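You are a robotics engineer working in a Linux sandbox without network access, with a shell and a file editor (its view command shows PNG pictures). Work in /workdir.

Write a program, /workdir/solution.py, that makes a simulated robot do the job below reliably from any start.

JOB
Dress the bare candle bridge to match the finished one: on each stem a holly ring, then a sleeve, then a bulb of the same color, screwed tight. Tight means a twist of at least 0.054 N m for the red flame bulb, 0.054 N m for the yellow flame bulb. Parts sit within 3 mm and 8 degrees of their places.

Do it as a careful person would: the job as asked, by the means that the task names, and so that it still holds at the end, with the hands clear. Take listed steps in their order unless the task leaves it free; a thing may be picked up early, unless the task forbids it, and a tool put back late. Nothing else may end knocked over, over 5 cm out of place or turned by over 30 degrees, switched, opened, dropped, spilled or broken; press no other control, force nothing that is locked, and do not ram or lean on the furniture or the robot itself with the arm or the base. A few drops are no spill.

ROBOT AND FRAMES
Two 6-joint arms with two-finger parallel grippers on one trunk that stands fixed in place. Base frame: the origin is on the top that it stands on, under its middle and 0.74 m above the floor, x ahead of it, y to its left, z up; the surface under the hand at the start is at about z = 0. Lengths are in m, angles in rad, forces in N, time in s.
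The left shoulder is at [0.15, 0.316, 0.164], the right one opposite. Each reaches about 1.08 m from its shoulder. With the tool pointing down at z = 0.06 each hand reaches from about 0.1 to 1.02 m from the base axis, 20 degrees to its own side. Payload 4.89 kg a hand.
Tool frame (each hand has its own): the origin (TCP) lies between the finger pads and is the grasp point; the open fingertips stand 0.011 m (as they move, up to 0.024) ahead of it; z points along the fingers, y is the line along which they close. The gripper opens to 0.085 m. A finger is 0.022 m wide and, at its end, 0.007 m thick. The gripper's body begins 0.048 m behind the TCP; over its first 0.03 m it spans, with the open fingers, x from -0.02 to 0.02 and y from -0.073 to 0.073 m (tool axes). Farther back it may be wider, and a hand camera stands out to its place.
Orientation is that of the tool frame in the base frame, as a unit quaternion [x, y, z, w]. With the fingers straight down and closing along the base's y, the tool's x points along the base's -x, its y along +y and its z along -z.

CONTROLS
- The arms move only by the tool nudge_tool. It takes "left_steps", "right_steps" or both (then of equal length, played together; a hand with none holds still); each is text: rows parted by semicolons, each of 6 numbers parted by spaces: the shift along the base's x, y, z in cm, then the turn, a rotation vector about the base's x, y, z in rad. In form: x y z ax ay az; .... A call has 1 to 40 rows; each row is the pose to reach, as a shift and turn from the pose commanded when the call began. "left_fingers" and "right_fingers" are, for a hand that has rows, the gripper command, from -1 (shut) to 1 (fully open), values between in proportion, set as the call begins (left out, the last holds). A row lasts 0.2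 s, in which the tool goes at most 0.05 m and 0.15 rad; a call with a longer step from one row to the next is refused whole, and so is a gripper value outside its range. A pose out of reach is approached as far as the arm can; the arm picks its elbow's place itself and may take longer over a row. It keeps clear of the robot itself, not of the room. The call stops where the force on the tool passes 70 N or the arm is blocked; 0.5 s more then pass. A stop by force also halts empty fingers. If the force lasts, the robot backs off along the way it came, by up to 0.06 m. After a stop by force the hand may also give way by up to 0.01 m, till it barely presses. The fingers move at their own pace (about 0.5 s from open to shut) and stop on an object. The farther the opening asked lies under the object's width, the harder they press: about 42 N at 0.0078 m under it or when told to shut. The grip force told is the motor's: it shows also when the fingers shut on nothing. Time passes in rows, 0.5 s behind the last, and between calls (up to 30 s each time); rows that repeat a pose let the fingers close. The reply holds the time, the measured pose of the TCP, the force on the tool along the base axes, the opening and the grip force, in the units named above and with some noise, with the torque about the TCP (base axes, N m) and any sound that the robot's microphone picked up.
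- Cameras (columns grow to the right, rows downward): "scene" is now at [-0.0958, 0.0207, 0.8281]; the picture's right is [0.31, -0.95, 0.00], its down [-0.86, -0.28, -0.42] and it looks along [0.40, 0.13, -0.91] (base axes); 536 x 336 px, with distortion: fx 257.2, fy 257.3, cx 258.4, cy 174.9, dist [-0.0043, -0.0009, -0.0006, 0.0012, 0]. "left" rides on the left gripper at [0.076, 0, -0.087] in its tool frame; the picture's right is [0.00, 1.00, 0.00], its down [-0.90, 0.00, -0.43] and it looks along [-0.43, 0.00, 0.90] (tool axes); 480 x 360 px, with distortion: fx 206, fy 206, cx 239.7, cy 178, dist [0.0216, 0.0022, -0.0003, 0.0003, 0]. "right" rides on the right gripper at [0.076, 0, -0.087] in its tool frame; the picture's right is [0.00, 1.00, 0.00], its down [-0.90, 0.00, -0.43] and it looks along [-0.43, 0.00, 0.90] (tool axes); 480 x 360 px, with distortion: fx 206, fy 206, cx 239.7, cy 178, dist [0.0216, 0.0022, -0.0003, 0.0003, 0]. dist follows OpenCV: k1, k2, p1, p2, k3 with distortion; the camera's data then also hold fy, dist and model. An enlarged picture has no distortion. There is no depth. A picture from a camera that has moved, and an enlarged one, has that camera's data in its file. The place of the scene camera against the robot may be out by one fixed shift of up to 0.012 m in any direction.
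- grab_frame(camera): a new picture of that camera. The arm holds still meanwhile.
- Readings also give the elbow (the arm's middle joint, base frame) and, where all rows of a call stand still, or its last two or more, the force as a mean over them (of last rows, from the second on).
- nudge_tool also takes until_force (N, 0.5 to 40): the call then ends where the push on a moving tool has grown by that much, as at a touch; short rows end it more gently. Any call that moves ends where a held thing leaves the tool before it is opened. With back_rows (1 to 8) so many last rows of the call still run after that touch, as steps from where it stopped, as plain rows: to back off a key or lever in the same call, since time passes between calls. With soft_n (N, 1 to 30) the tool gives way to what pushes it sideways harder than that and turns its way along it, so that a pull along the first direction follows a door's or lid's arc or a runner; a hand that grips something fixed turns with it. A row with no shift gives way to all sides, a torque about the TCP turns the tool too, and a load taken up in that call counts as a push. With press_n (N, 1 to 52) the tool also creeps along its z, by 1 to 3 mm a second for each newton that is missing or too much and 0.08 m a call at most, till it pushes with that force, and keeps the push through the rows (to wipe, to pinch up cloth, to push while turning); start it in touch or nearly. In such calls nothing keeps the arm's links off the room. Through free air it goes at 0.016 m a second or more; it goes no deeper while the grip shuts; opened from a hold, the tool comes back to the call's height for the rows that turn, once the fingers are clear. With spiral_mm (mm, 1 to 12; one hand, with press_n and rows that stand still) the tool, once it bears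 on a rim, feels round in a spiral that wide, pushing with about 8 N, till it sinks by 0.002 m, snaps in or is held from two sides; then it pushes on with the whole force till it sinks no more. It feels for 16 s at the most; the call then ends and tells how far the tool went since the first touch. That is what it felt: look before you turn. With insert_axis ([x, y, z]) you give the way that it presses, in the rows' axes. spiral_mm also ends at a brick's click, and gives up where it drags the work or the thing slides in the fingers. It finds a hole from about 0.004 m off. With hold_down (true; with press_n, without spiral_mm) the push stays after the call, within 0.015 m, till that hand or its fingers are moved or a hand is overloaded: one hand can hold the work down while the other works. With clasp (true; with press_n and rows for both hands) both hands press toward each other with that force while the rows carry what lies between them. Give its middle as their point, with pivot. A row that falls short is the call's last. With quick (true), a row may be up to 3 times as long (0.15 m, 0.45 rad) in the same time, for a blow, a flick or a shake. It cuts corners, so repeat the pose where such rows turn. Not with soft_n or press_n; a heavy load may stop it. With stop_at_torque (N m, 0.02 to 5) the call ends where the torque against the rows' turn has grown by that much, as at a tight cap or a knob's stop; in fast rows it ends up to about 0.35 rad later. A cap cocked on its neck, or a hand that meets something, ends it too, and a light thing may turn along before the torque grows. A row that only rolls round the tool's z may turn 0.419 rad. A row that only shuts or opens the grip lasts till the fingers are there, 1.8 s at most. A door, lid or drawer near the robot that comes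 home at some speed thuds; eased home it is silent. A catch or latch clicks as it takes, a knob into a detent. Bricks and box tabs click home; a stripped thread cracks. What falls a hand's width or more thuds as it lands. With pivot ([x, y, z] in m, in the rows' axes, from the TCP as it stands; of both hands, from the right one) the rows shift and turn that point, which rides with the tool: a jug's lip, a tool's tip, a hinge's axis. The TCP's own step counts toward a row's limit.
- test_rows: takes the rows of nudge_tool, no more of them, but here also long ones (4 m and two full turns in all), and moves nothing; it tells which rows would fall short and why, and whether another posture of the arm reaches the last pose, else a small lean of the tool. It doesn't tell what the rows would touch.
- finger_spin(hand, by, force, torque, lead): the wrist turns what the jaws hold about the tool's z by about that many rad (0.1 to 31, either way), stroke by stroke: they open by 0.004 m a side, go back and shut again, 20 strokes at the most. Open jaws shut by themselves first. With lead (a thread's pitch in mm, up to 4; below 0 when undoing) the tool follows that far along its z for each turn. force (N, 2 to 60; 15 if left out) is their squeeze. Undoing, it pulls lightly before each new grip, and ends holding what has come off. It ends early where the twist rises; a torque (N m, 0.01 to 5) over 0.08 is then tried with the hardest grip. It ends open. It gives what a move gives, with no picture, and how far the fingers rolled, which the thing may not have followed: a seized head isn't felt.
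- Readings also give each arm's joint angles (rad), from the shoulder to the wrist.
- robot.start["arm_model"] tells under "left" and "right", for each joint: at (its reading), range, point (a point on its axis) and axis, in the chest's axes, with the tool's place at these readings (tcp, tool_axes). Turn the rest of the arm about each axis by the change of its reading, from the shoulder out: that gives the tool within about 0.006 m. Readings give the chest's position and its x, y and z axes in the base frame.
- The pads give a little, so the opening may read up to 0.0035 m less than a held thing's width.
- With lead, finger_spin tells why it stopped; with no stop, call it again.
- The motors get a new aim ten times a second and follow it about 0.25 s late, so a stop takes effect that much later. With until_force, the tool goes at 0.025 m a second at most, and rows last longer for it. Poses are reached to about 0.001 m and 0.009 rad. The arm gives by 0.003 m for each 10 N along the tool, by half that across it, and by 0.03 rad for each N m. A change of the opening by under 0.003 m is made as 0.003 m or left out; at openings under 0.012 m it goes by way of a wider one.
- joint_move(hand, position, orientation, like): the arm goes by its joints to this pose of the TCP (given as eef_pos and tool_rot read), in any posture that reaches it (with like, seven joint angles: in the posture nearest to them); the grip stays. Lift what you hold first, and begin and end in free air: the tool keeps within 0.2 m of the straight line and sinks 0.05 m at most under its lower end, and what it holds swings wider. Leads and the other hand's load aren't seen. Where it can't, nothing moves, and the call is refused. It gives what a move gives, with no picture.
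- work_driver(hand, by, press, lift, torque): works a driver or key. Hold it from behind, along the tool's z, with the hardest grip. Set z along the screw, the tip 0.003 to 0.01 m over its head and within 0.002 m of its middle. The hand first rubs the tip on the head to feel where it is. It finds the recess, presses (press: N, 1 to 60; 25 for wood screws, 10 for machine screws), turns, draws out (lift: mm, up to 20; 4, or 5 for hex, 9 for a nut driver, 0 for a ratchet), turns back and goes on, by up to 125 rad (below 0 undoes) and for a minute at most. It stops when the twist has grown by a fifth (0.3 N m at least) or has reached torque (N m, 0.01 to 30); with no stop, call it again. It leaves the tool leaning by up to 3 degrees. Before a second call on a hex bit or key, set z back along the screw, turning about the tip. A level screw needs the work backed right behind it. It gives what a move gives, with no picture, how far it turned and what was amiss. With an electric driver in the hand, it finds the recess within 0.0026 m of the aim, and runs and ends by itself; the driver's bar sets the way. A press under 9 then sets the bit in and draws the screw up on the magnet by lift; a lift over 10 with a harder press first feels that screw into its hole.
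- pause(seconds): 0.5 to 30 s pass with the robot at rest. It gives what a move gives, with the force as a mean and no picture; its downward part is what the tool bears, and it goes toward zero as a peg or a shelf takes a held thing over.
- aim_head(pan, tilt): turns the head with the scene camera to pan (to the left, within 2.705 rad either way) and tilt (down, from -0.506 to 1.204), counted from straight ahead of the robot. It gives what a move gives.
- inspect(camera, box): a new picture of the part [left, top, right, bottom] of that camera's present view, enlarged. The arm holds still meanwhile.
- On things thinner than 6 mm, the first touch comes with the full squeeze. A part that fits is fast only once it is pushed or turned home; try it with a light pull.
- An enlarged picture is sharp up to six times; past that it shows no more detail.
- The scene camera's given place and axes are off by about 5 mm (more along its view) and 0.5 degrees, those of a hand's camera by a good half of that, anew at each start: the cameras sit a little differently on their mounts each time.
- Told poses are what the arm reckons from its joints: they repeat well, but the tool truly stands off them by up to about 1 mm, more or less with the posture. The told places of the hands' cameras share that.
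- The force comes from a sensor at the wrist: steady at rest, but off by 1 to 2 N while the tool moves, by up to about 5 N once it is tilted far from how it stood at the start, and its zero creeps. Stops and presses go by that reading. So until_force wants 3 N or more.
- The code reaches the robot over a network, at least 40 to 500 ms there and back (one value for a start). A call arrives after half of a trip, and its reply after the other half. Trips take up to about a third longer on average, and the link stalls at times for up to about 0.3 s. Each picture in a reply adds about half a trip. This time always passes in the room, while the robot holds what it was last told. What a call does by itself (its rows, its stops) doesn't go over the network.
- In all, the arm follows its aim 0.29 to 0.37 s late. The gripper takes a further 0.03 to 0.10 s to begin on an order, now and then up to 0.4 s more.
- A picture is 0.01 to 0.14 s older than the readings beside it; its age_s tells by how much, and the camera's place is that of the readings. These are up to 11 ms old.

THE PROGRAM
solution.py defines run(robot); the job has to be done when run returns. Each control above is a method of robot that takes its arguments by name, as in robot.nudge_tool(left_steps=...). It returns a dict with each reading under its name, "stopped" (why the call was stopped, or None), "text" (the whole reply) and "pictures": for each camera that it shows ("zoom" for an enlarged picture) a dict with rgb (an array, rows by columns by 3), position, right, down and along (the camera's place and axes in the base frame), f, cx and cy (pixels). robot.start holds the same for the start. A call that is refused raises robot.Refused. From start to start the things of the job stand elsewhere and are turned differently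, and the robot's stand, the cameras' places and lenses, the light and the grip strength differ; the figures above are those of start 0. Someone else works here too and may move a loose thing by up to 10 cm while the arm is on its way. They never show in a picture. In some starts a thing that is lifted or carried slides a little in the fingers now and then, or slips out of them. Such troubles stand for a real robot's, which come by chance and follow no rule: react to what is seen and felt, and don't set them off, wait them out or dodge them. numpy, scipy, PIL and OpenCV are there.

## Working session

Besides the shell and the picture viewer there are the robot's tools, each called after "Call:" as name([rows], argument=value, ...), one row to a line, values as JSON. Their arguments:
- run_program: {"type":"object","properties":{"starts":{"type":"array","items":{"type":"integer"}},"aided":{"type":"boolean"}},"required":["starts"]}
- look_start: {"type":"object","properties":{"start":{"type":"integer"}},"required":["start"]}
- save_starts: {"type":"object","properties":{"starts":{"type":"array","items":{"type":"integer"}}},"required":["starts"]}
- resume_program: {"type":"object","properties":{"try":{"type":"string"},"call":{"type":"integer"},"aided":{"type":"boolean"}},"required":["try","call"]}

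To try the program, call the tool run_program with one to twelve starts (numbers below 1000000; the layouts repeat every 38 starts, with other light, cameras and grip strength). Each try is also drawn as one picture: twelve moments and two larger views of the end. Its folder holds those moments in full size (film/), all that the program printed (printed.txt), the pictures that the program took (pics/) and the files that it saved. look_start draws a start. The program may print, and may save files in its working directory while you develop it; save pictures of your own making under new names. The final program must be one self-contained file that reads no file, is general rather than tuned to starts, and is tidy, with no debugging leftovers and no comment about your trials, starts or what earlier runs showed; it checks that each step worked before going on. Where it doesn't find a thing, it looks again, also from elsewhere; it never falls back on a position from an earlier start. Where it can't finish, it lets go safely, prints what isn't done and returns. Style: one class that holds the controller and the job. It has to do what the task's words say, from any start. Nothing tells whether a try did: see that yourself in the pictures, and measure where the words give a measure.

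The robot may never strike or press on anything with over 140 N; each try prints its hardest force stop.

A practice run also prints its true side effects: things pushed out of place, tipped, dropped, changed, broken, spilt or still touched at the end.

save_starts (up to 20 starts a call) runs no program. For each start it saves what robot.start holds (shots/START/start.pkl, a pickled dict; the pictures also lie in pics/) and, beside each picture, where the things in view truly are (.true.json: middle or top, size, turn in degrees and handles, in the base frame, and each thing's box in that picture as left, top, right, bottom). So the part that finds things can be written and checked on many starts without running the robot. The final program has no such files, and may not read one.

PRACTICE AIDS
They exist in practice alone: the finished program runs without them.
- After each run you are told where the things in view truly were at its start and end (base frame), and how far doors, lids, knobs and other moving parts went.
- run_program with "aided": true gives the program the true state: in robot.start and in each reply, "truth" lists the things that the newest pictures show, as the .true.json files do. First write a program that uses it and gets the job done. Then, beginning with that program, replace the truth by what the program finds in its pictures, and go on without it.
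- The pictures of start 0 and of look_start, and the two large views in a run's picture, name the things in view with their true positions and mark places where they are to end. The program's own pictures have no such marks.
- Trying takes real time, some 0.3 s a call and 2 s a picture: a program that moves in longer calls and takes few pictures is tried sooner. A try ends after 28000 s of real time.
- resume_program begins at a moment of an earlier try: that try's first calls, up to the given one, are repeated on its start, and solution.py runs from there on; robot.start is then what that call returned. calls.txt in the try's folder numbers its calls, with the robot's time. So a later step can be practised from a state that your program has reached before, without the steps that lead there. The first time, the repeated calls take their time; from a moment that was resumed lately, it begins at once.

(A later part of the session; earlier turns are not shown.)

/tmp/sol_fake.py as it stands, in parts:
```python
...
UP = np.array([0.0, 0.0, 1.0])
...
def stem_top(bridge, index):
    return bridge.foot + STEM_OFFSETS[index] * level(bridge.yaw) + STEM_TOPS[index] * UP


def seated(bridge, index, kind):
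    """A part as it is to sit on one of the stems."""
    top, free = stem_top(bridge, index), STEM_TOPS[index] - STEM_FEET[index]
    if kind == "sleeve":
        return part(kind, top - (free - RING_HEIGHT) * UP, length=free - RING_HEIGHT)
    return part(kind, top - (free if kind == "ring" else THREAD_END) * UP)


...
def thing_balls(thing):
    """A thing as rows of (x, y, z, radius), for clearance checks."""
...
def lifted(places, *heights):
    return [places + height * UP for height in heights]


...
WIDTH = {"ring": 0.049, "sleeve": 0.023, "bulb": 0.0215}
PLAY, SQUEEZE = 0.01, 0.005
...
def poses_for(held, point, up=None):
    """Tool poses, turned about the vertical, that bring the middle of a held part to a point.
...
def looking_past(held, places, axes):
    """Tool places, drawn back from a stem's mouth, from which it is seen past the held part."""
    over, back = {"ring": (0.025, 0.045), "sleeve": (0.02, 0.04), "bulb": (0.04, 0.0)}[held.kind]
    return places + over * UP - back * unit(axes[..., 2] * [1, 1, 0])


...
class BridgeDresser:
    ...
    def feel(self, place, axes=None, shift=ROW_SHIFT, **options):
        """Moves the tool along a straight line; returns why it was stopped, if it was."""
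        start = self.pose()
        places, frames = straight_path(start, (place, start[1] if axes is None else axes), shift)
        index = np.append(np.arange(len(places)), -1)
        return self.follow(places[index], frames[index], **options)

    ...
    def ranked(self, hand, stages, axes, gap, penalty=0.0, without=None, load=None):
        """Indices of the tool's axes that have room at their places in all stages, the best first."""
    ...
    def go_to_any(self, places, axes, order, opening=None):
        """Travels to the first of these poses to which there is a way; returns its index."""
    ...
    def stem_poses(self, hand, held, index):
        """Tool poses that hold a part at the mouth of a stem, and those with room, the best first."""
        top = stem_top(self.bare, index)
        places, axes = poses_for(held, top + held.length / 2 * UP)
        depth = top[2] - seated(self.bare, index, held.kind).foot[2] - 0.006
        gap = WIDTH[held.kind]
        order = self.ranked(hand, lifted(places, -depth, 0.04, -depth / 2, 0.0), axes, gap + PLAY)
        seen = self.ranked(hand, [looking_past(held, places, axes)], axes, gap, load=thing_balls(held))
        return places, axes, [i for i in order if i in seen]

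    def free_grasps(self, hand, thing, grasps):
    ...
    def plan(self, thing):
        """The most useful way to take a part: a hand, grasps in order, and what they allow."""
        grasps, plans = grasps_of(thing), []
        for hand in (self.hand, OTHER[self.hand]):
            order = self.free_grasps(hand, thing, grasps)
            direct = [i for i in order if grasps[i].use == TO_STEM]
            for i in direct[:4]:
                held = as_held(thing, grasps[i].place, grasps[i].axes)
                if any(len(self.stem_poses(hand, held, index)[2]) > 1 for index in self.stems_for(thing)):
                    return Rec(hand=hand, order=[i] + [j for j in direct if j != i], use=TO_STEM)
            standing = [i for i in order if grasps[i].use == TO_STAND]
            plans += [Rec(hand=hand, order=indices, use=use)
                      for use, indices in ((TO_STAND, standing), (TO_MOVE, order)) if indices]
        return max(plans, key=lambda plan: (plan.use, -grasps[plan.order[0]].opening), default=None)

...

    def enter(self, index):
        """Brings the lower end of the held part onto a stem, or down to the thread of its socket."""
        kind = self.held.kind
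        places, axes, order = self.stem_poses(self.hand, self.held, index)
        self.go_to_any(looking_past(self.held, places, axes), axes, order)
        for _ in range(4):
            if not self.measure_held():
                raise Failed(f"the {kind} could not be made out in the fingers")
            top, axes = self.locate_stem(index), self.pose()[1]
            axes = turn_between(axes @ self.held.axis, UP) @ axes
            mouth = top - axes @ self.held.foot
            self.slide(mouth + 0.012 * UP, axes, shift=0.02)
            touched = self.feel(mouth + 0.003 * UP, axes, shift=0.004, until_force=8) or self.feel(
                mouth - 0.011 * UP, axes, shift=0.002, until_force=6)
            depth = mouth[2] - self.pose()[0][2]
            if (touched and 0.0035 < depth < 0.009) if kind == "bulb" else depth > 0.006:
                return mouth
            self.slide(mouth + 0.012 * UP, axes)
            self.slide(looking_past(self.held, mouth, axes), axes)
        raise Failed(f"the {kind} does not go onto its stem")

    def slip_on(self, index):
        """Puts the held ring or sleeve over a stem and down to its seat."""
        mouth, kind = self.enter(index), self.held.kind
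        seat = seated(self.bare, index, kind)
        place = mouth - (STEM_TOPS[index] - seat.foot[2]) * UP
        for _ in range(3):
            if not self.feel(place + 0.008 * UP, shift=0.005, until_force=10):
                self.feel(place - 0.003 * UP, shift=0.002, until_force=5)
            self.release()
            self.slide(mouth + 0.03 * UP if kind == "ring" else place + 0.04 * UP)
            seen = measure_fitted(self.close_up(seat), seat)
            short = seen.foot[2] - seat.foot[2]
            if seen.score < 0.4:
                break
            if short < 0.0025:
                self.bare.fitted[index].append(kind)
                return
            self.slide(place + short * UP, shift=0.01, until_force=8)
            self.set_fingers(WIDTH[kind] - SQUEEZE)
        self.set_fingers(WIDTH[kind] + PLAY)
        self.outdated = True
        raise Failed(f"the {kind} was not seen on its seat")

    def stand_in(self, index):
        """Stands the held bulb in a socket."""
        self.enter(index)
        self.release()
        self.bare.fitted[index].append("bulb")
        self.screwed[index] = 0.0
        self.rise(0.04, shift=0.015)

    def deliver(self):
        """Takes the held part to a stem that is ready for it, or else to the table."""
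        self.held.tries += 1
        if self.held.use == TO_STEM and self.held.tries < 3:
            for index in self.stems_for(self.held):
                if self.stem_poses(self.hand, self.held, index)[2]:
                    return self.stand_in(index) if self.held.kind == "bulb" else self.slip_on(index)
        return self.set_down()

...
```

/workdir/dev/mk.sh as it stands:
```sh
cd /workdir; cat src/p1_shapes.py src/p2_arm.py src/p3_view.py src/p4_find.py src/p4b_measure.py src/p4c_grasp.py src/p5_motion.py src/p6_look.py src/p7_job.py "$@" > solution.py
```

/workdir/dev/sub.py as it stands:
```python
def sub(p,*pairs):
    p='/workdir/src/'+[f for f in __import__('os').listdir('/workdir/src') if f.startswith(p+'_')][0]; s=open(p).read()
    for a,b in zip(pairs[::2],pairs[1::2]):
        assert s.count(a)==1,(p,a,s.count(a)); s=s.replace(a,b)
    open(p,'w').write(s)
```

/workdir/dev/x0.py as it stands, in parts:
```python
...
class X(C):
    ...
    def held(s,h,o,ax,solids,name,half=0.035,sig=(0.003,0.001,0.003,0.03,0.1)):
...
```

```bash
cd /workdir && python3 - <<'EOF'
exec(open('/workdir/dev/sub.py').read())
sub('p7','''        """Tool poses that hold a part at the mouth of a stem, and those with room, the best first."""
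        top = stem_top(self.bare, index)
        places, axes = poses_for(held, top + held.length / 2 * UP)
        depth = top[2] - seated(self.bare, index, held.kind).foot[2] - 0.006
        gap = WIDTH[held.kind]
        order = self.ranked(hand, lifted(places, -depth, 0.04, -depth / 2, 0.0), axes, gap + PLAY)
        seen = self.ranked(hand, [looking_past(held, places, axes)], axes, gap, load=thing_balls(held))
        return places, axes, [i for i in order if i in seen]
''','''        """Tool poses that hold a part at the mouth of a stem; order lists those with room, the best first.

        Where the fingers have no room at the seat, the part is to slide the last bit by itself.
        """
        top, gap = stem_top(self.bare, index), WIDTH[held.kind]
        places, axes = poses_for(held, top + held.length / 2 * UP)
        seen = self.ranked(hand, [looking_past(held, places, axes)], axes, gap, load=thing_balls(held))
        for last_bit in (0.0, 0.02):
            depth = top[2] - seated(self.bare, index, held.kind).foot[2] - max(last_bit, 0.006)
            stages = lifted(places, -depth, 0.04, -depth / 2, 0.0)
            order = [i for i in self.ranked(hand, stages, axes, gap + PLAY) if i in seen]
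            if len(order) > 1 or held.kind != "ring":
                break
        return Rec(places=places, axes=axes, order=order, last_bit=last_bit)
''',
'len(self.stem_poses(hand, held, index)[2]) > 1','len(self.stem_poses(hand, held, index).order) > 1',
'''    def enter(self, index):''','''    def enter(self, index, poses):''',
'''        places, axes, order = self.stem_poses(self.hand, self.held, index)
        self.go_to_any(looking_past(self.held, places, axes), axes, order)
''','''        self.go_to_any(looking_past(self.held, poses.places, poses.axes), poses.axes, poses.order)
''',
'''    def slip_on(self, index):''','''    def slip_on(self, index, poses):''',
'self.enter(index), self.held.kind','self.enter(index, poses), self.held.kind',
'''            if not self.feel(place + 0.008 * UP, shift=0.005, until_force=10):
                self.feel(place - 0.003 * UP, shift=0.002, until_force=5)
''','''            touched = self.feel(place + max(poses.last_bit, 0.008) * UP, shift=0.005, until_force=10)
            if not touched and not poses.last_bit:
                self.feel(place - 0.003 * UP, shift=0.002, until_force=5)
''',
'''    def stand_in(self, index):
        """Stands the held bulb in a socket."""
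        self.enter(index)
''','''    def stand_in(self, index, poses):
        """Stands the held bulb in a socket."""
        self.enter(index, poses)
''',
'''                if self.stem_poses(self.hand, self.held, index)[2]:
                    return self.stand_in(index) if self.held.kind == "bulb" else self.slip_on(index)
''','''                poses = self.stem_poses(self.hand, self.held, index)
                if poses.order:
                    return (self.stand_in if self.held.kind == "bulb" else self.slip_on)(index, poses)
''')
EOF
sh dev/mk.sh; cp solution.py /tmp/sol_fake.py; timeout 300 python3 dev/fake.py 15 16 17 18 | grep -v "is tight"; sh dev/mk.sh dev/log.py
```

```text
== 15 cpu 10 robot 535 pics 92 picks 10
== 16 cpu 10 robot 519 pics 92 picks 10
== 17 cpu 8 robot 489 pics 88 picks 9
== 18 cpu 11 robot 493 pics 92 picks 10
```

Call:
run_program(starts=[0,1,2,3,15,22,23,35])

```text
start 0: the program ran to its end; ended at 929 s after 326 calls; force stops 0; side effects: none; picture: runs/022_start0/film.png
truly, at the start (base frame, m): bare candle bridge middle [0.252, 0.09, 0.071], turned -92.0 degrees; holly ring middle [0.183, 0.35, 0.006], turned 178.0 degrees; short candle sleeve middle [0.139, 0.284, 0.03], turned 103.0 degrees; holly ring middle [0.084, 0.076, 0.006], turned -19.0 degrees; tall candle sleeve middle [0.407, 0.183, 0.043], turned 55.0 degrees; holly ring middle [0.407, 0.108, 0.006], turned -20.0 degrees; short candle sleeve middle [0.023, 0.139, 0.03], turned -35.0 degrees; red flame bulb middle [0.283, -0.122, 0.011], turned 86.0 degrees; yellow flame bulb middle [0.12, -0.174, 0.011], turned 127.0 degrees; red flame bulb middle [0.352, 0.011, 0.011], turned -163.0 degrees; finished candle bridge middle [0.51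, 0.12, 0.093], turned -90.0 degrees; bulb holder middle [0.21, -0.14, 0.01], turned -90.0 degrees; peg board middle [0.28, 0.38, 0.013], turned -90.0 degrees
truly, at the end (base frame, m): bare candle bridge middle [0.245, 0.088, 0.071], turned -94.0 degrees; holly ring middle [0.239, 0.004, 0.03], turned 133.0 degrees; short candle sleeve middle [0.25, 0.173, 0.066], turned 159.0 degrees; holly ring middle [0.245, 0.088, 0.05], turned -28.0 degrees; tall candle sleeve middle [0.244, 0.088, 0.099], turned 32.0 degrees; holly ring middle [0.251, 0.173, 0.03], turned 160.0 degrees; short candle sleeve middle [0.239, 0.003, 0.066], turned -17.0 degrees; red flame bulb middle [0.251, 0.173, 0.113], turned -30.0 degrees; yellow flame bulb middle [0.245, 0.088, 0.158], turned -74.0 degrees; red flame bulb middle [0.239, 0.004, 0.113], turned -22.0 degrees
Trying again: the fingers did not get hold of the ring.
Trying again: the ring is no longer where it was.
The bulb on stem 1 is tight at 0.14 N m.
The bulb on stem 3 is tight at 0.11 N m.
The bulb on stem 2 is tight at 0.11 N m.

start 1: the program ran to its end; ended at 999 s after 396 calls; force stops 0; side effects: none; picture: runs/022_start1/film.png
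truly, at the start (base frame, m): bare candle bridge middle [0.24, -0.019, 0.071], turned -144.0 degrees; holly ring middle [0.292, 0.186, 0.006], turned -76.0 degrees; short candle sleeve middle [0.134, 0.224, 0.03], turned -53.0 degrees; holly ring middle [0.474, 0.351, 0.006], turned -20.0 degrees; tall candle sleeve middle [0.308, 0.346, 0.043], turned -126.0 degrees; holly ring middle [0.458, -0.022, 0.006], turned 164.0 degrees; short candle sleeve middle [0.522, 0.073, 0.03], turned -21.0 degrees; red flame bulb middle [0.096, -0.235, 0.011], turned 99.0 degrees; yellow flame bulb middle [0.376, -0.117, 0.011], turned 92.0 degrees; red flame bulb middle [0.275, -0.177, 0.011], turned 160.0 degrees; finished candle bridge middle [0.61, -0.03, 0.093], turned -90.0 degrees; peg board middle [0.38, 0.23, 0.013], turned -90.0 degrees
truly, at the end (base frame, m): bare candle bridge middle [0.257, -0.002, 0.071], turned -143.0 degrees; holly ring middle [0.188, -0.052, 0.03], turned 165.0 degrees; short candle sleeve middle [0.325, 0.049, 0.066], turned -26.0 degrees; holly ring middle [0.257, -0.002, 0.05], turned -47.0 degrees; tall candle sleeve middle [0.257, -0.002, 0.099], turned -112.0 degrees; holly ring middle [0.324, 0.05, 0.03], turned -91.0 degrees; short candle sleeve middle [0.189, -0.053, 0.066], turned -39.0 degrees; red flame bulb middle [0.325, 0.049, 0.113], turned -91.0 degrees; yellow flame bulb middle [0.257, -0.002, 0.158], turned -15.0 degrees; red flame bulb middle [0.189, -0.053, 0.113], turned -44.0 degrees
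Trying again: the sleeve does not go onto its stem.
The bulb on stem 1 is tight at 0.22 N m.
The bulb on stem 2 is tight at 0.12 N m.
Trying again: the bulb does not go onto its stem.
Trying again: the bulb could not be made out in the fingers.
Trying again: the stem is no longer where it was.
One view is left out: the left arm does not get there
The bulb on stem 3 is tight at 0.23 N m.

start 2: the program ran to its end; ended at 880 s after 313 calls; force stops 0; side effects: none; picture: runs/022_start2/film.png
truly, at the start (base frame, m): bare candle bridge middle [0.258, -0.137, 0.071], turned 172.0 degrees; holly ring middle [0.358, 0.325, 0.006], turned -132.0 degrees; short candle sleeve middle [0.455, 0.132, 0.03], turned 116.0 degrees; holly ring middle [0.528, 0.227, 0.006], turned 76.0 degrees; tall candle sleeve middle [0.331, 0.349, 0.043], turned -85.0 degrees; holly ring middle [0.272, 0.183, 0.006], turned -23.0 degrees; short candle sleeve middle [0.201, 0.025, 0.03], turned 145.0 degrees; red flame bulb middle [0.41, -0.452, 0.011], turned -140.0 degrees; yellow flame bulb middle [0.406, -0.267, 0.011], turned -124.0 degrees; red flame bulb middle [0.242, -0.266, 0.011], turned -164.0 degrees; finished candle bridge middle [0.61, -0.08, 0.093], turned -90.0 degrees; peg board middle [0.38, 0.18, 0.013], turned -90.0 degrees; bulb holder middle [0.269, -0.321, 0.01], turned -114.0 degrees
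truly, at the end (base frame, m): bare candle bridge middle [0.258, -0.137, 0.071], turned 172.0 degrees; holly ring middle [0.174, -0.125, 0.03], turned 123.0 degrees; short candle sleeve middle [0.342, -0.15, 0.066], turned 96.0 degrees; holly ring middle [0.258, -0.138, 0.05], turned 17.0 degrees; tall candle sleeve middle [0.258, -0.137, 0.099], turned -42.0 degrees; holly ring middle [0.342, -0.15, 0.03], turned 8.0 degrees; short candle sleeve middle [0.174, -0.125, 0.066], turned 71.0 degrees; red flame bulb middle [0.342, -0.15, 0.113], turned -71.0 degrees; yellow flame bulb middle [0.258, -0.137, 0.158], turned -30.0 degrees; red flame bulb middle [0.247, -0.264, 0.011], turned 13.0 degrees
The bulb on stem 1 is tight at 0.11 N m.
The bulb on stem 2 is tight at 0.10 N m.
Trying again: a pose was out of reach.
Trying again: a pose was out of reach.
Trying again: a pose was out of reach.
Trying again: a pose was out of reach.
Trying again: a pose was out of reach.
Trying again: a pose was out of reach.
Trying again: a pose was out of reach.
Trying again: a pose was out of reach.
Not done: the bulb on stem 3.
Not done: screwing tight the bulb on stem 3.

start 3: the program ran to its end; ended at 875 s after 302 calls; force stops 0; side effects: none; picture: runs/022_start3/film.png
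truly, at the start (base frame, m): bare candle bridge middle [0.369, -0.096, 0.071], turned 68.0 degrees; holly ring middle [0.229, -0.034, 0.006], turned 8.0 degrees; short candle sleeve middle [0.097, -0.118, 0.03], turned -88.0 degrees; holly ring middle [0.128, 0.233, 0.006], turned -45.0 degrees; tall candle sleeve middle [0.237, 0.131, 0.043], turned 18.0 degrees; holly ring middle [0.148, 0.074, 0.006], turned 26.0 degrees; short candle sleeve middle [0.116, -0.05, 0.03], turned 54.0 degrees; yellow flame bulb middle [0.217, -0.159, 0.011], turned 77.0 degrees; red flame bulb middle [0.346, -0.291, 0.011], turned -138.0 degrees; finished candle bridge middle [0.56, -0.13, 0.093], turned -90.0 degrees; peg board middle [0.33, 0.13, 0.013], turned -90.0 degrees
truly, at the end (base frame, m): bare candle bridge middle [0.368, -0.095, 0.071], turned 68.0 degrees; holly ring middle [0.369, -0.095, 0.05], turned 38.0 degrees; short candle sleeve middle [0.337, -0.174, 0.066], turned -88.0 degrees; holly ring middle [0.337, -0.174, 0.03], turned -105.0 degrees; tall candle sleeve middle [0.369, -0.095, 0.099], turned 62.0 degrees; holly ring middle [0.4, -0.016, 0.03], turned 145.0 degrees; short candle sleeve middle [0.4, -0.016, 0.066], turned 85.0 degrees; red flame bulb middle [0.4, -0.016, 0.113], turned 104.0 degrees; yellow flame bulb middle [0.368, -0.095, 0.158], turned -135.0 degrees; red flame bulb middle [0.337, -0.174, 0.113], turned -74.0 degrees
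Trying again: the ring is no longer where it was.
Trying again: the ring is no longer where it was.
The bulb on stem 2 is tight at 0.12 N m.
The bulb on stem 3 is tight at 0.08 N m.
The bulb on stem 1 is tight at 0.11 N m.

start 15: the program ran to its end; ended at 1251 s after 513 calls; force stops 0; side effects: none; picture: runs/022_start15/film.png
truly, at the start (base frame, m): bare candle bridge middle [0.23, -0.024, 0.071], turned 178.0 degrees; holly ring middle [0.238, 0.41, 0.006], turned 0.0 degrees; short candle sleeve middle [0.074, 0.105, 0.03], turned -110.0 degrees; holly ring middle [0.417, 0.02, 0.006], turned -93.0 degrees; tall candle sleeve middle [0.243, 0.154, 0.043], turned 52.0 degrees; holly ring middle [0.205, 0.27, 0.006], turned -109.0 degrees; short candle sleeve middle [0.504, 0.183, 0.03], turned 100.0 degrees; red flame bulb middle [0.1, -0.18, 0.011], turned 161.0 degrees; yellow flame bulb middle [0.374, -0.163, 0.011], turned 11.0 degrees; red flame bulb middle [0.354, -0.097, 0.011], turned -95.0 degrees; finished candle bridge middle [0.51, 0.02, 0.093], turned -90.0 degrees; peg board middle [0.28, 0.28, 0.013], turned -90.0 degrees; bulb holder middle [0.21, -0.24, 0.01], turned -90.0 degrees
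truly, at the end (base frame, m): bare candle bridge middle [0.289, 0.021, 0.071], turned -94.0 degrees; holly ring middle [0.29, 0.021, 0.05], turned 21.0 degrees; short candle sleeve middle [0.283, -0.063, 0.066], turned 90.0 degrees; holly ring middle [0.295, 0.105, 0.03], turned -86.0 degrees; tall candle sleeve middle [0.289, 0.022, 0.099], turned -172.0 degrees; holly ring middle [0.283, -0.063, 0.03], turned -104.0 degrees; short candle sleeve middle [0.295, 0.107, 0.066], turned 159.0 degrees; red flame bulb middle [0.295, 0.106, 0.113], turned -16.0 degrees; yellow flame bulb middle [0.289, 0.021, 0.158], turned -31.0 degrees; red flame bulb middle [0.283, -0.063, 0.113], turned -117.0 degrees
Trying again: the bulb does not go onto its stem.
Trying again: the bulb has slipped out of the fingers.
The bulb on stem 1 is tight at 0.12 N m.
Trying again: the bulb does not go onto its stem.
Trying again: the bulb does not go onto its stem.
The bulb on stem 3 is tight at 0.11 N m.
Trying again: the bulb does not go onto its stem.
Trying again: the stem is no longer where it was.
The bulb on stem 2 is tight at 0.13 N m.

start 22: the program ran to its end; ended at 1054 s after 425 calls; force stops 0; side effects: none; picture: runs/022_start22/film.png
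truly, at the start (base frame, m): bare candle bridge middle [0.424, -0.199, 0.071], turned 85.0 degrees; holly ring middle [0.265, 0.219, 0.006], turned 109.0 degrees; short candle sleeve middle [0.289, 0.069, 0.03], turned 147.0 degrees; holly ring middle [0.389, -0.024, 0.006], turned -107.0 degrees; tall candle sleeve middle [0.329, -0.089, 0.043], turned -17.0 degrees; holly ring middle [0.175, 0.147, 0.006], turned 139.0 degrees; short candle sleeve middle [0.362, 0.25, 0.04], turned -30.0 degrees; red flame bulb middle [0.278, -0.23, 0.011], turned 167.0 degrees; red flame bulb middle [0.191, -0.031, 0.011], turned -135.0 degrees; finished candle bridge middle [0.61, -0.08, 0.093], turned -90.0 degrees; peg board middle [0.386, 0.201, 0.013], turned -65.0 degrees; bulb holder middle [0.31, -0.34, 0.01], turned -90.0 degrees
truly, at the end (base frame, m): bare candle bridge middle [0.425, -0.195, 0.071], turned 84.0 degrees; holly ring middle [0.433, -0.111, 0.03], turned -86.0 degrees; short candle sleeve middle [0.416, -0.279, 0.066], turned 40.0 degrees; holly ring middle [0.425, -0.194, 0.05], turned -106.0 degrees; tall candle sleeve middle [0.425, -0.195, 0.099], turned -4.0 degrees; holly ring middle [0.417, -0.279, 0.03], turned 49.0 degrees; short candle sleeve middle [0.433, -0.11, 0.066], turned 74.0 degrees; red flame bulb middle [0.416, -0.279, 0.113], turned -45.0 degrees; yellow flame bulb middle [0.425, -0.195, 0.158], turned 72.0 degrees; red flame bulb middle [0.433, -0.11, 0.113], turned -155.0 degrees
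Trying again: the bulb does not go onto its stem.
Trying again: the bulb does not go onto its stem.
Trying again: the bulb does not go onto its stem.
The bulb on stem 1 is tight at 0.10 N m.
The bulb on stem 3 is tight at 0.15 N m.
The bulb on stem 2 is tight at 0.12 N m.

start 23: the program ran to its end; ended at 967 s after 319 calls; force stops 0; side effects: none; picture: runs/022_start23/film.png
truly, at the start (base frame, m): bare candle bridge middle [0.232, 0.032, 0.071], turned -88.0 degrees; holly ring middle [0.028, 0.251, 0.006], turned -103.0 degrees; short candle sleeve middle [0.094, 0.001, 0.03], turned -109.0 degrees; holly ring middle [0.424, 0.158, 0.006], turned 0.0 degrees; tall candle sleeve middle [0.32, 0.289, 0.011], turned -121.0 degrees; holly ring middle [0.021, 0.155, 0.006], turned 172.0 degrees; short candle sleeve middle [0.321, 0.431, 0.03], turned -128.0 degrees; red flame bulb middle [0.339, 0.148, 0.011], turned 98.0 degrees; yellow flame bulb middle [0.337, -0.009, 0.011], turned 149.0 degrees; red flame bulb middle [0.202, -0.37, 0.011], turned 153.0 degrees; finished candle bridge middle [0.51, 0.02, 0.093], turned -90.0 degrees
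truly, at the end (base frame, m): bare candle bridge middle [0.228, 0.028, 0.071], turned -89.0 degrees; holly ring middle [0.227, 0.113, 0.03], turned 45.0 degrees; short candle sleeve middle [0.229, -0.057, 0.066], turned -96.0 degrees; holly ring middle [0.228, 0.029, 0.05], turned -30.0 degrees; tall candle sleeve middle [0.228, 0.029, 0.099], turned 90.0 degrees; holly ring middle [0.229, -0.056, 0.03], turned 140.0 degrees; short candle sleeve middle [0.226, 0.113, 0.066], turned -128.0 degrees; red flame bulb middle [0.229, -0.057, 0.113], turned 0.0 degrees; yellow flame bulb middle [0.228, 0.028, 0.158], turned -30.0 degrees; red flame bulb middle [0.227, 0.113, 0.113], turned -12.0 degrees
The bulb on stem 1 is tight at 0.12 N m.
The bulb on stem 2 is tight at 0.13 N m.
The bulb on stem 3 is tight at 0.12 N m.

start 35: the program ran to its end; ended at 906 s after 431 calls; force stops 1, the hardest at 70 N; side effects: none; picture: runs/022_start35/film.png
truly, at the start (base frame, m): bare candle bridge middle [0.301, 0.033, 0.071], turned -87.0 degrees; holly ring middle [0.285, 0.427, 0.006], turned 24.0 degrees; short candle sleeve middle [0.38, -0.043, 0.03], turned -37.0 degrees; holly ring middle [0.344, 0.252, 0.006], turned -100.0 degrees; tall candle sleeve middle [0.408, 0.148, 0.012], turned 162.0 degrees; holly ring middle [0.487, 0.012, 0.006], turned 156.0 degrees; short candle sleeve middle [0.197, 0.192, 0.03], turned -86.0 degrees; red flame bulb middle [0.462, 0.047, 0.011], turned 82.0 degrees; yellow flame bulb middle [0.193, -0.215, 0.011], turned 49.0 degrees; red flame bulb middle [0.223, -0.414, 0.011], turned -169.0 degrees; peg board middle [0.431, 0.279, 0.013], turned -87.0 degrees; finished candle bridge middle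 [0.61, 0.02, 0.093], turned -90.0 degrees; bulb holder middle [0.31, -0.24, 0.01], turned -90.0 degrees
truly, at the end (base frame, m): bare candle bridge middle [0.285, -0.313, 0.091], turned -42.0 degrees; holly ring middle [0.347, -0.371, 0.05], turned -18.0 degrees; short candle sleeve middle [0.223, -0.255, 0.086], turned -19.0 degrees; holly ring middle [0.223, -0.256, 0.05], turned 26.0 degrees; tall candle sleeve middle [0.285, -0.313, 0.118], turned 82.0 degrees; holly ring middle [0.285, -0.312, 0.07], turned -155.0 degrees; short candle sleeve middle [0.348, -0.37, 0.086], turned 17.0 degrees; red flame bulb middle [0.347, -0.37, 0.133], turned 76.0 degrees; yellow flame bulb middle [0.192, -0.214, 0.011], turned -43.0 degrees; red flame bulb middle [0.222, -0.256, 0.139], turned -54.0 degrees
Trying again: the bulb does not go onto its stem.
Trying again: the bulb does not go onto its stem.
Trying again: the bulb does not go onto its stem.
The bulb on stem 1 is tight at 0.31 N m.
Trying again: the stem is no longer where it was.
One view is left out: the left arm does not get there
Trying again: the bulb does not go onto its stem.
Trying again: the left arm was stopped on its way: stopped in row 25 (left hand): the force on the tool passed its limit at 70 N (the readings are from after the stop); the commanded pose is now the measured one.
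One view is left out: the bulb has slipped out of the fingers
Trying again: the bulb is no longer where it was.
Trying again: the bulb is no longer where it was.
Not done: the bulb on stem 2.
Not done: the bulb on stem 3.
Not done: screwing tight the bulb on stem 2.
Not done: screwing tight the bulb on stem 3.
```

```bash
cd /workdir; grep -n "stand_in\|PRINT" runs/022_start35/log.txt | head -30; awk '/stand_in/{f=1} f' runs/022_start35/log.txt | cut -c1-210 | head -120
```

```text
144: 433.6 #209 stand_in left 0
163: 475.0 PRINT Trying again: the bulb does not go onto its stem.
164: 475.0 #238 stand_in left 0
182: 513.9 PRINT Trying again: the bulb does not go onto its stem.
195: 548.5 #283 stand_in left 0
213: 590.8 PRINT Trying again: the bulb does not go onto its stem.
214: 590.8 #312 stand_in left 0
239: 725.2 PRINT The bulb on stem 1 is tight at 0.31 N m.
247: 751.0 #353 stand_in left 2
251: 758.1 PRINT Trying again: the stem is no longer where it was.
253: 789.0 PRINT One view is left out: the left arm does not get there
256: 789.0 #374 stand_in left 2
274: 834.0 PRINT Trying again: the bulb does not go onto its stem.
277: 840.8 PRINT Trying again: the left arm was stopped on its way: stopped in row 25 (left hand): the force on the tool passed its limit at 70 N (the readings are from after the stop); the commanded pose is now the measured one.
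289: 877.7 PRINT One view is left out: the bulb has slipped out of the fingers
304: 894.3 PRINT Trying again: the bulb is no longer where it was.
307: 899.0 PRINT Trying again: the bulb is no longer where it was.
309: 905.5 PRINT Not done: the bulb on stem 2.
310: 905.5 PRINT Not done: the bulb on stem 3.
311: 905.5 PRINT Not done: screwing tight the bulb on stem 2.
312: 905.5 PRINT Not done: screwing tight the bulb on stem 3.
 433.6 #209 stand_in left 0
 433.6 #209 enter left 0
 439.4   fit measure_held bulb pic 77 score 0.93 at [308.6, -50.9, 164.7] dfoot [0.5, 1.3, 1.0] daxis 2.1 z 0.999
 439.4   fit measure_held bulb pic 77 score 0.94 at [308.6, -50.9, 164.8] dfoot [0.1, -0.0, -0.1] daxis 0.6 z 0.999
 439.4   fit locate_stem socket pic 78 score 0.66 at [305.5, -50.2, 96.0] dfoot [-2.0, 0.6, 0.0] daxis 0.0 z 1.000
 443.6   #214 enter p [320.8, -54.6, 132.3] F [0.9, -0.1, 3.0] Tz 0.05 gap 0.0211
 445.2   #215 enter p [320.5, -54.9, 130.0] F [1.7, -0.4, 2.4] Tz 0.07 gap 0.0211 stopped in row 5 (left hand): the force on the tool changed by as much as was asked; the commanded pose now lies on the row's li
 448.1   fit measure_held bulb pic 79 score 0.94 at [305.1, -49.8, 163.8] dfoot [-0.1, -0.0, -0.4] daxis 1.3 z 1.000
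 448.1   fit locate_stem socket pic 80 score 0.64 at [305.4, -50.1, 96.0] dfoot [-0.1, 0.1, 0.0] daxis 0.0 z 1.000
 452.2   #221 enter p [320.9, -54.4, 132.1] F [1.6, 0.5, 2.1] Tz 0.18 gap 0.0211
 454.2   #222 enter p [321.1, -55.2, 125.4] F [1.6, -0.7, 4.0] Tz 0.09 gap 0.0211 stopped in row 6 (left hand): the force on the tool changed by as much as was asked; the commanded pose now lies on the row's li
 457.1   fit measure_held bulb pic 81 score 0.93 at [305.7, -50.3, 165.5] dfoot [0.0, -0.0, -0.3] daxis 1.3 z 1.000
 457.1   fit locate_stem socket pic 82 score 0.64 at [303.6, -50.8, 96.0] dfoot [-1.8, -0.7, 0.0] daxis 0.0 z 1.000
 461.3   #228 enter p [318.0, -55.4, 131.8] F [1.3, 0.1, 2.5] Tz 0.11 gap 0.0211
 463.2   #229 enter p [319.1, -56.1, 125.9] F [4.3, 0.0, 3.8] Tz 0.1 gap 0.0211 stopped in row 6 (left hand): the force on the tool changed by as much as was asked; the commanded pose now lies on the row's line
 466.1   fit measure_held bulb pic 83 score 0.93 at [304.0, -50.5, 163.9] dfoot [-0.1, -0.0, -0.0] daxis 1.5 z 1.000
 466.1   fit locate_stem socket pic 84 score 0.56 at [301.4, -51.6, 96.0] dfoot [-2.2, -0.8, 0.0] daxis 0.0 z 1.000
 470.2   #235 enter p [315.9, -56.5, 132.0] F [1.5, -0.1, 2.5] Tz 0.1 gap 0.0211
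 472.1   #236 enter p [317.4, -56.7, 126.0] F [1.7, -0.4, 3.4] Tz 0.06 gap 0.0211 stopped in row 6 (left hand): the force on the tool changed by as much as was asked; the commanded pose now lies on the row's li
 475.0 PRINT Trying again: the bulb does not go onto its stem.
 475.0 #238 stand_in left 0
 475.0 #238 enter left 0
 478.1   fit measure_held bulb pic 85 score 0.94 at [300.9, -52.4, 164.7] dfoot [-0.2, -0.0, 0.1] daxis 1.8 z 1.000
 478.1   fit locate_stem socket pic 86 score 0.58 at [298.8, -52.1, 96.0] dfoot [-2.6, -0.6, 0.0] daxis 0.0 z 1.000
 482.2   #243 enter p [314.0, -56.1, 132.1] F [1.1, 0.4, 2.8] Tz 0.15 gap 0.0211
 484.1   #244 enter p [314.5, -57.1, 125.9] F [1.3, -0.7, 3.9] Tz 0.07 gap 0.0211 stopped in row 6 (left hand): the force on the tool changed by as much as was asked; the commanded pose now lies on the row's li
 486.9   fit measure_held bulb pic 87 score 0.94 at [299.5, -51.9, 165.0] dfoot [-0.1, -0.0, -0.0] daxis 1.9 z 1.000
 486.9   fit locate_stem socket pic 88 score 0.54 at [296.7, -52.5, 96.0] dfoot [-2.1, -0.3, 0.0] daxis 0.0 z 1.000
 491.1   #250 enter p [311.5, -56.7, 132.4] F [1.5, 0.0, 2.6] Tz 0.1 gap 0.0211
 492.9   #251 enter p [311.8, -57.6, 126.2] F [1.2, -0.9, 3.3] Tz 0.05 gap 0.0211 stopped in row 6 (left hand): the force on the tool changed by as much as was asked; the commanded pose now lies on the row's li
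 495.8   fit measure_held bulb pic 89 score 0.92 at [296.4, -51.9, 164.2] dfoot [-0.0, -0.0, -0.1] daxis 2.1 z 1.000
 495.8   fit locate_stem socket pic 90 score 0.55 at [294.5, -52.9, 96.0] dfoot [-2.1, -0.5, 0.0] daxis 0.0 z 1.000
 500.1   #257 enter p [309.5, -57.4, 132.2] F [1.4, -0.5, 2.6] Tz 0.04 gap 0.0211
 502.2   #258 enter p [310.1, -58.2, 126.1] F [1.2, -0.1, 3.7] Tz 0.12 gap 0.0211 stopped in row 7 (left hand): the force on the tool changed by as much as was asked; the commanded pose now lies on the row's li
 505.1   fit measure_held bulb pic 91 score 0.95 at [295.2, -53.4, 164.5] dfoot [-0.0, -0.0, -0.2] daxis 2.3 z 1.000
 505.1   fit locate_stem socket pic 92 score 0.64 at [292.6, -53.8, 96.0] dfoot [-1.9, -0.8, 0.0] daxis 0.0 z 1.000
 509.2   #264 enter p [306.7, -57.8, 131.6] F [1.3, -0.6, 2.4] Tz 0.01 gap 0.0211
 511.0   #265 enter p [308.0, -59.2, 126.2] F [1.6, -0.5, 3.2] Tz 0.12 gap 0.0211 stopped in row 6 (left hand): the force on the tool changed by as much as was asked; the commanded pose now lies on the row's li
 513.9 PRINT Trying again: the bulb does not go onto its stem.
 513.9 #267 set_down left
 521.1   fit measure_held bulb pic 93 score 0.84 at [464.4, 35.4, 61.9] dfoot [0.3, -0.0, -0.5] daxis 2.4 z 0.006
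 524.0   #270 set_down p [460.5, 35.8, 37.6] F [-0.2, 0.0, 0.9] Tz 0.03 gap 0.0211
 526.4   #271 set_down p [461.1, 35.8, 26.6] F [-0.3, 0.6, 1.6] Tz -0.01 gap 0.0211 stopped in row 9 (left hand): the force on the tool changed by as much as was asked; the commanded pose now lies on the row's 
 528.3   #272 set_fingers p [461.1, 35.8, 26.6] F [-0.6, 0.3, 1.1] Tz 0.01 gap 0.0312
 530.1 #273 examine left ('bulb', 'red', 0.057, [465.2, 35.1, 12.0], [-0.95, 0.32, -0.0])
 534.2   fit examine bulb pic 95 score 0.65 at [467.0, 34.2, 5.6] dfoot [0.3, 0.4, -5.6] daxis 0.3 z 0.003
 534.2 #276 pick left ('bulb', 'red', 0.057, [467.0, 34.3, 11.0], [-0.95, 0.32, 0.0])
 539.0   fit pick bulb pic 96 score 0.69 at [469.0, 34.0, 8.4] dfoot [1.9, -0.4, -1.3] daxis 2.6 z -0.042
 541.8   #279 pick p [460.2, 37.4, 39.0] F [-0.5, 0.7, 0.8] Tz 0.0 gap 0.0312
 543.5   #280 pick p [460.2, 37.3, 28.0] F [-0.6, 0.7, 0.8] Tz 0.0 gap 0.0312
 545.3   #281 set_fingers p [460.2, 37.3, 27.9] F [-0.4, 1.0, 0.5] Tz -0.02 gap 0.0215
 548.5 #283 stand_in left 0
 548.5 #283 enter left 0
 554.5   fit measure_held bulb pic 97 score 0.87 at [292.5, -52.8, 163.9] dfoot [0.4, 1.0, 0.3] daxis 2.3 z 0.999
 554.5   fit locate_stem socket pic 98 score 0.67 at [290.0, -55.1, 96.0] dfoot [-2.6, -1.3, 0.0] daxis 0.0 z 1.000
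 558.6   #288 enter p [304.1, -47.1, 134.0] F [0.8, 2.2, 2.7] Tz 0.26 gap 0.0215
 560.6   #289 enter p [304.8, -47.0, 127.8] F [0.7, 1.7, 3.8] Tz 0.28 gap 0.0215 stopped in row 7 (left hand): the force on the tool changed by as much as was asked; the commanded pose now lies on the row's lin
 563.5   fit measure_held bulb pic 99 score 0.90 at [290.3, -55.2, 164.4] dfoot [0.0, -0.1, 0.2] daxis 1.1 z 1.000
 563.5   fit locate_stem socket pic 100 score 0.77 at [287.8, -56.7, 96.0] dfoot [-2.2, -1.7, 0.0] daxis 0.0 z 1.000
 567.7   #295 enter p [301.8, -48.5, 134.4] F [0.6, 1.9, 2.6] Tz 0.23 gap 0.0211
 569.8   #296 enter p [303.0, -49.0, 127.9] F [0.9, 1.6, 4.2] Tz 0.22 gap 0.0211 stopped in row 7 (left hand): the force on the tool changed by as much as was asked; the commanded pose now lies on the row's lin
 572.7   fit measure_held bulb pic 101 score 0.87 at [287.5, -56.7, 164.6] dfoot [-0.0, -0.1, 0.2] daxis 1.4 z 1.000
 572.7   fit locate_stem socket pic 102 score 0.70 at [286.1, -58.8, 96.0] dfoot [-1.7, -2.1, 0.0] daxis 0.0 z 1.000
 576.8   #302 enter p [300.6, -51.1, 134.3] F [0.9, 1.7, 2.5] Tz 0.19 gap 0.0211
 578.8   #303 enter p [301.2, -51.0, 128.0] F [0.5, 2.0, 3.9] Tz 0.27 gap 0.0211 stopped in row 6 (left hand): the force on the tool changed by as much as was asked; the commanded pose now lies on the row's lin
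 581.6   fit measure_held bulb pic 103 score 0.86 at [286.2, -59.0, 164.6] dfoot [0.0, -0.2, 0.2] daxis 1.6 z 1.000
 581.6   fit locate_stem socket pic 104 score 0.69 at [284.4, -60.3, 96.0] dfoot [-1.7, -1.5, 0.0] daxis 0.0 z 1.000
 585.8   #309 enter p [298.8, -52.8, 135.1] F [0.2, 1.4, 2.3] Tz 0.21 gap 0.0215
 587.9   #310 enter p [298.9, -52.7, 128.1] F [0.9, 1.0, 3.2] Tz 0.17 gap 0.0211 stopped in row 7 (left hand): the force on the tool changed by as much as was asked; the commanded pose now lies on the row's lin
 590.8 PRINT Trying again: the bulb does not go onto its stem.
 590.8 #312 stand_in left 0
 590.8 #312 enter left 0
 594.1   fit measure_held bulb pic 105 score 0.83 at [284.3, -60.1, 164.6] dfoot [-0.2, -0.0, 0.4] daxis 1.8 z 1.000
 594.1   fit locate_stem socket pic 106 score 0.77 at [282.6, -60.9, 96.0] dfoot [-1.8, -0.6, 0.0] daxis 0.0 z 1.000
 598.3   #317 enter p [298.6, -57.5, 135.1] F [0.3, 1.2, 2.2] Tz 0.18 gap 0.0215
 600.4   #318 enter p [299.0, -57.4, 128.7] F [1.2, 0.7, 3.5] Tz 0.12 gap 0.0215 stopped in row 7 (left hand): the force on the tool changed by as much as was asked; the commanded pose now lies on the row's lin
 603.3   fit measure_held bulb pic 107 score 0.84 at [282.8, -60.8, 164.1] dfoot [0.1, 0.0, -0.2] daxis 1.9 z 1.000
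 603.3   fit locate_stem socket pic 108 score 0.75 at [280.9, -62.2, 96.0] dfoot [-1.7, -1.3, 0.0] daxis 0.0 z 1.000
 607.5   #324 enter p [296.5, -58.5, 134.6] F [0.9, 0.7, 2.7] Tz 0.1 gap 0.0215
 609.4   #325 enter p [297.4, -58.4, 128.4] F [1.1, 0.5, 3.3] Tz 0.18 gap 0.0211 stopped in row 6 (left hand): the force on the tool changed by as much as was asked; the commanded pose now lies on the row's lin
 612.3   fit measure_held bulb pic 109 score 0.83 at [280.6, -63.0, 164.9] dfoot [-0.1, -0.0, 0.2] daxis 2.1 z 1.000
 612.3   fit locate_stem socket pic 110 score 0.83 at [279.1, -63.4, 96.0] dfoot [-1.9, -1.2, 0.0] daxis 0.0 z 1.000
 616.5   #331 enter p [295.2, -59.6, 135.1] F [0.7, 1.2, 2.7] Tz 0.17 gap 0.0215
 618.4   #332 enter p [295.4, -59.7, 128.3] F [1.6, 0.2, 2.9] Tz -0.01 gap 0.0211 stopped in row 6 (left hand): the force on the tool changed by as much as was asked; the commanded pose now lies on the row's li
 618.4   depth 3.7
 620.3   #333 set_fingers p [294.3, -59.6, 128.6] F [1.4, 0.8, 2.4] Tz 0.11 gap 0.0312
 622.3 #334 tighten left 0
 627.0   fit tighten bulb pic 111 score 0.65 at [281.3, -64.7, 117.9] dfoot [2.2, -1.3, -2.6] daxis 0.1 z 1.000
 630.8   #337 tighten p [278.7, -63.7, 134.1] F [-0.4, 0.3, 0.5] Tz 0.04 gap 0.0312
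 671.1   #338 spin p [279.7, -64.2, 129.7] F [-1.0, 0.0, -0.5] Tz 0.01 gap 0.0316 fingers rolled: 10.001 strokes: 5
 718.4   #339 spin p [279.7, -64.9, 126.0] F [-0.5, 0.4, 0.5] Tz 0.01 gap 0.032 fingers rolled: 8.866 strokes: 6 stopped: the twist at the wrist rose to the torque asked for
 719.8   #340 twist_after p [279.7, -64.9, 126.0] F [-0.7, 0.8, 0.2] Tz 0.03 gap 0.032
 721.9   #341 set_fingers p [279.7, -64.9, 126.1] F [-0.9, 0.7, 0.3] Tz 0.03 gap 0.0211
 723.3   #342 twist_after p [279.7, -64.9, 126.1] F [-0.6, -0.2, -0.2] Tz 0.34 gap 0.0215
 725.2   #343 set_fingers p [279.7, -64.9, 126.0] F [-0.6, 0.1, 0.1] Tz 0.01 gap 0.032
 725.2 PRINT The bulb on stem 1 is tight at 0.31 N m.
 725.2 #343 examine left ('bulb', 'red', 0.057, [222.6, -410.9, 11.0], [0.98, 0.2, 0.01])
 731.5   fit examine bulb pic 113 score 0.81 at [224.7, -413.1, 8.9] dfoot [-0.5, 1.0, -2.2] daxis 0.7 z 0.002
 731.5 #346 pick left ('bulb', 'red', 0.057, [224.6, -413.1, 11.0], [0.98, 0.2, 0.0])
 741.5   fit pick bulb pic 114 score 0.90 at [224.7, -413.7, 11.2] dfoot [0.1, -0.7, 0.6] daxis 0.8 z -0.011
 744.4   #349 pick p [231.1, -412.3, 39.2] F [-1.3, 0.9, 0.9] Tz 0.09 gap 0.032
 746.0   #350 pick p [230.9, -412.1, 27.4] F [-0.8, 0.7, 1.0] Tz 0.1 gap 0.032
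 747.9   #351 set_fingers p [230.9, -412.1, 27.4] F [-1.0, 0.5, 1.0] Tz 0.09 gap 0.0218
 751.0 #353 stand_in left 2
 751.0 #353 enter left 2
 758.1   fit measure_held bulb pic 115 score 0.87 at [269.4, 106.6, 164.1] dfoot [0.4, 0.3, 0.0] daxis 0.7 z 1.000
 758.1   fit locate_stem socket pic 116 score 0.09 at [272.7, 103.7, 96.0] dfoot [3.9, -2.5, 0.0] daxis 0.0 z 1.000
 758.1 PRINT Trying again: the stem is no longer where it was.
 758.1 #356 survey left
 789.0 PRINT One view is left out: the left arm does not get there
 789.0   bare [285.0, 22.5, 0.0] 1.5 0.85 fin [612.0, 24.0, 0.0] 0.59 ['red', 'yellow', 'red'] boards 2
 789.0   part bulb yellow 0.057 [195.5, -215.8, 11.0] [-0.66, -0.75, -0.01] 0.88
 789.0 #374 stand_in left 2
 789.0 #374 enter left 2
 798.7   fit measure_held bulb pic 126 score 0.84 at [292.2, 106.5, 164.3] dfoot [-0.0, 0.1, -0.2] daxis 1.0 z 1.000
 798.7   fit locate_stem socket pic 127 score 0.75 at [290.7, 107.0, 96.0] dfoot [-0.7, -0.3, 0.0] daxis 0.0 z 1.000
 802.8   #379 enter p [303.5, 98.6, 133.4] F [1.1, -1.5, 1.9] Tz -0.06 gap 0.0218
 804.7   #380 enter p [305.1, 97.9, 127.5] F [0.8, -0.8, 2.8] Tz 0.01 gap 0.0218 stopped in row 6 (left hand): the force on the tool changed by as much as was asked; the commanded pose now lies on the row's lin
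 807.7   fit measure_held bulb pic 128 score 0.87 at [291.6, 106.6, 164.4] dfoot [-0.0, 0.3, 0.1] daxis 1.5 z 1.000
 807.7   fit locate_stem socket pic 129 score 0.67 at [289.8, 109.9, 96.0] dfoot [-0.9, 2.8, 0.0] daxis 0.0 z 1.000
```

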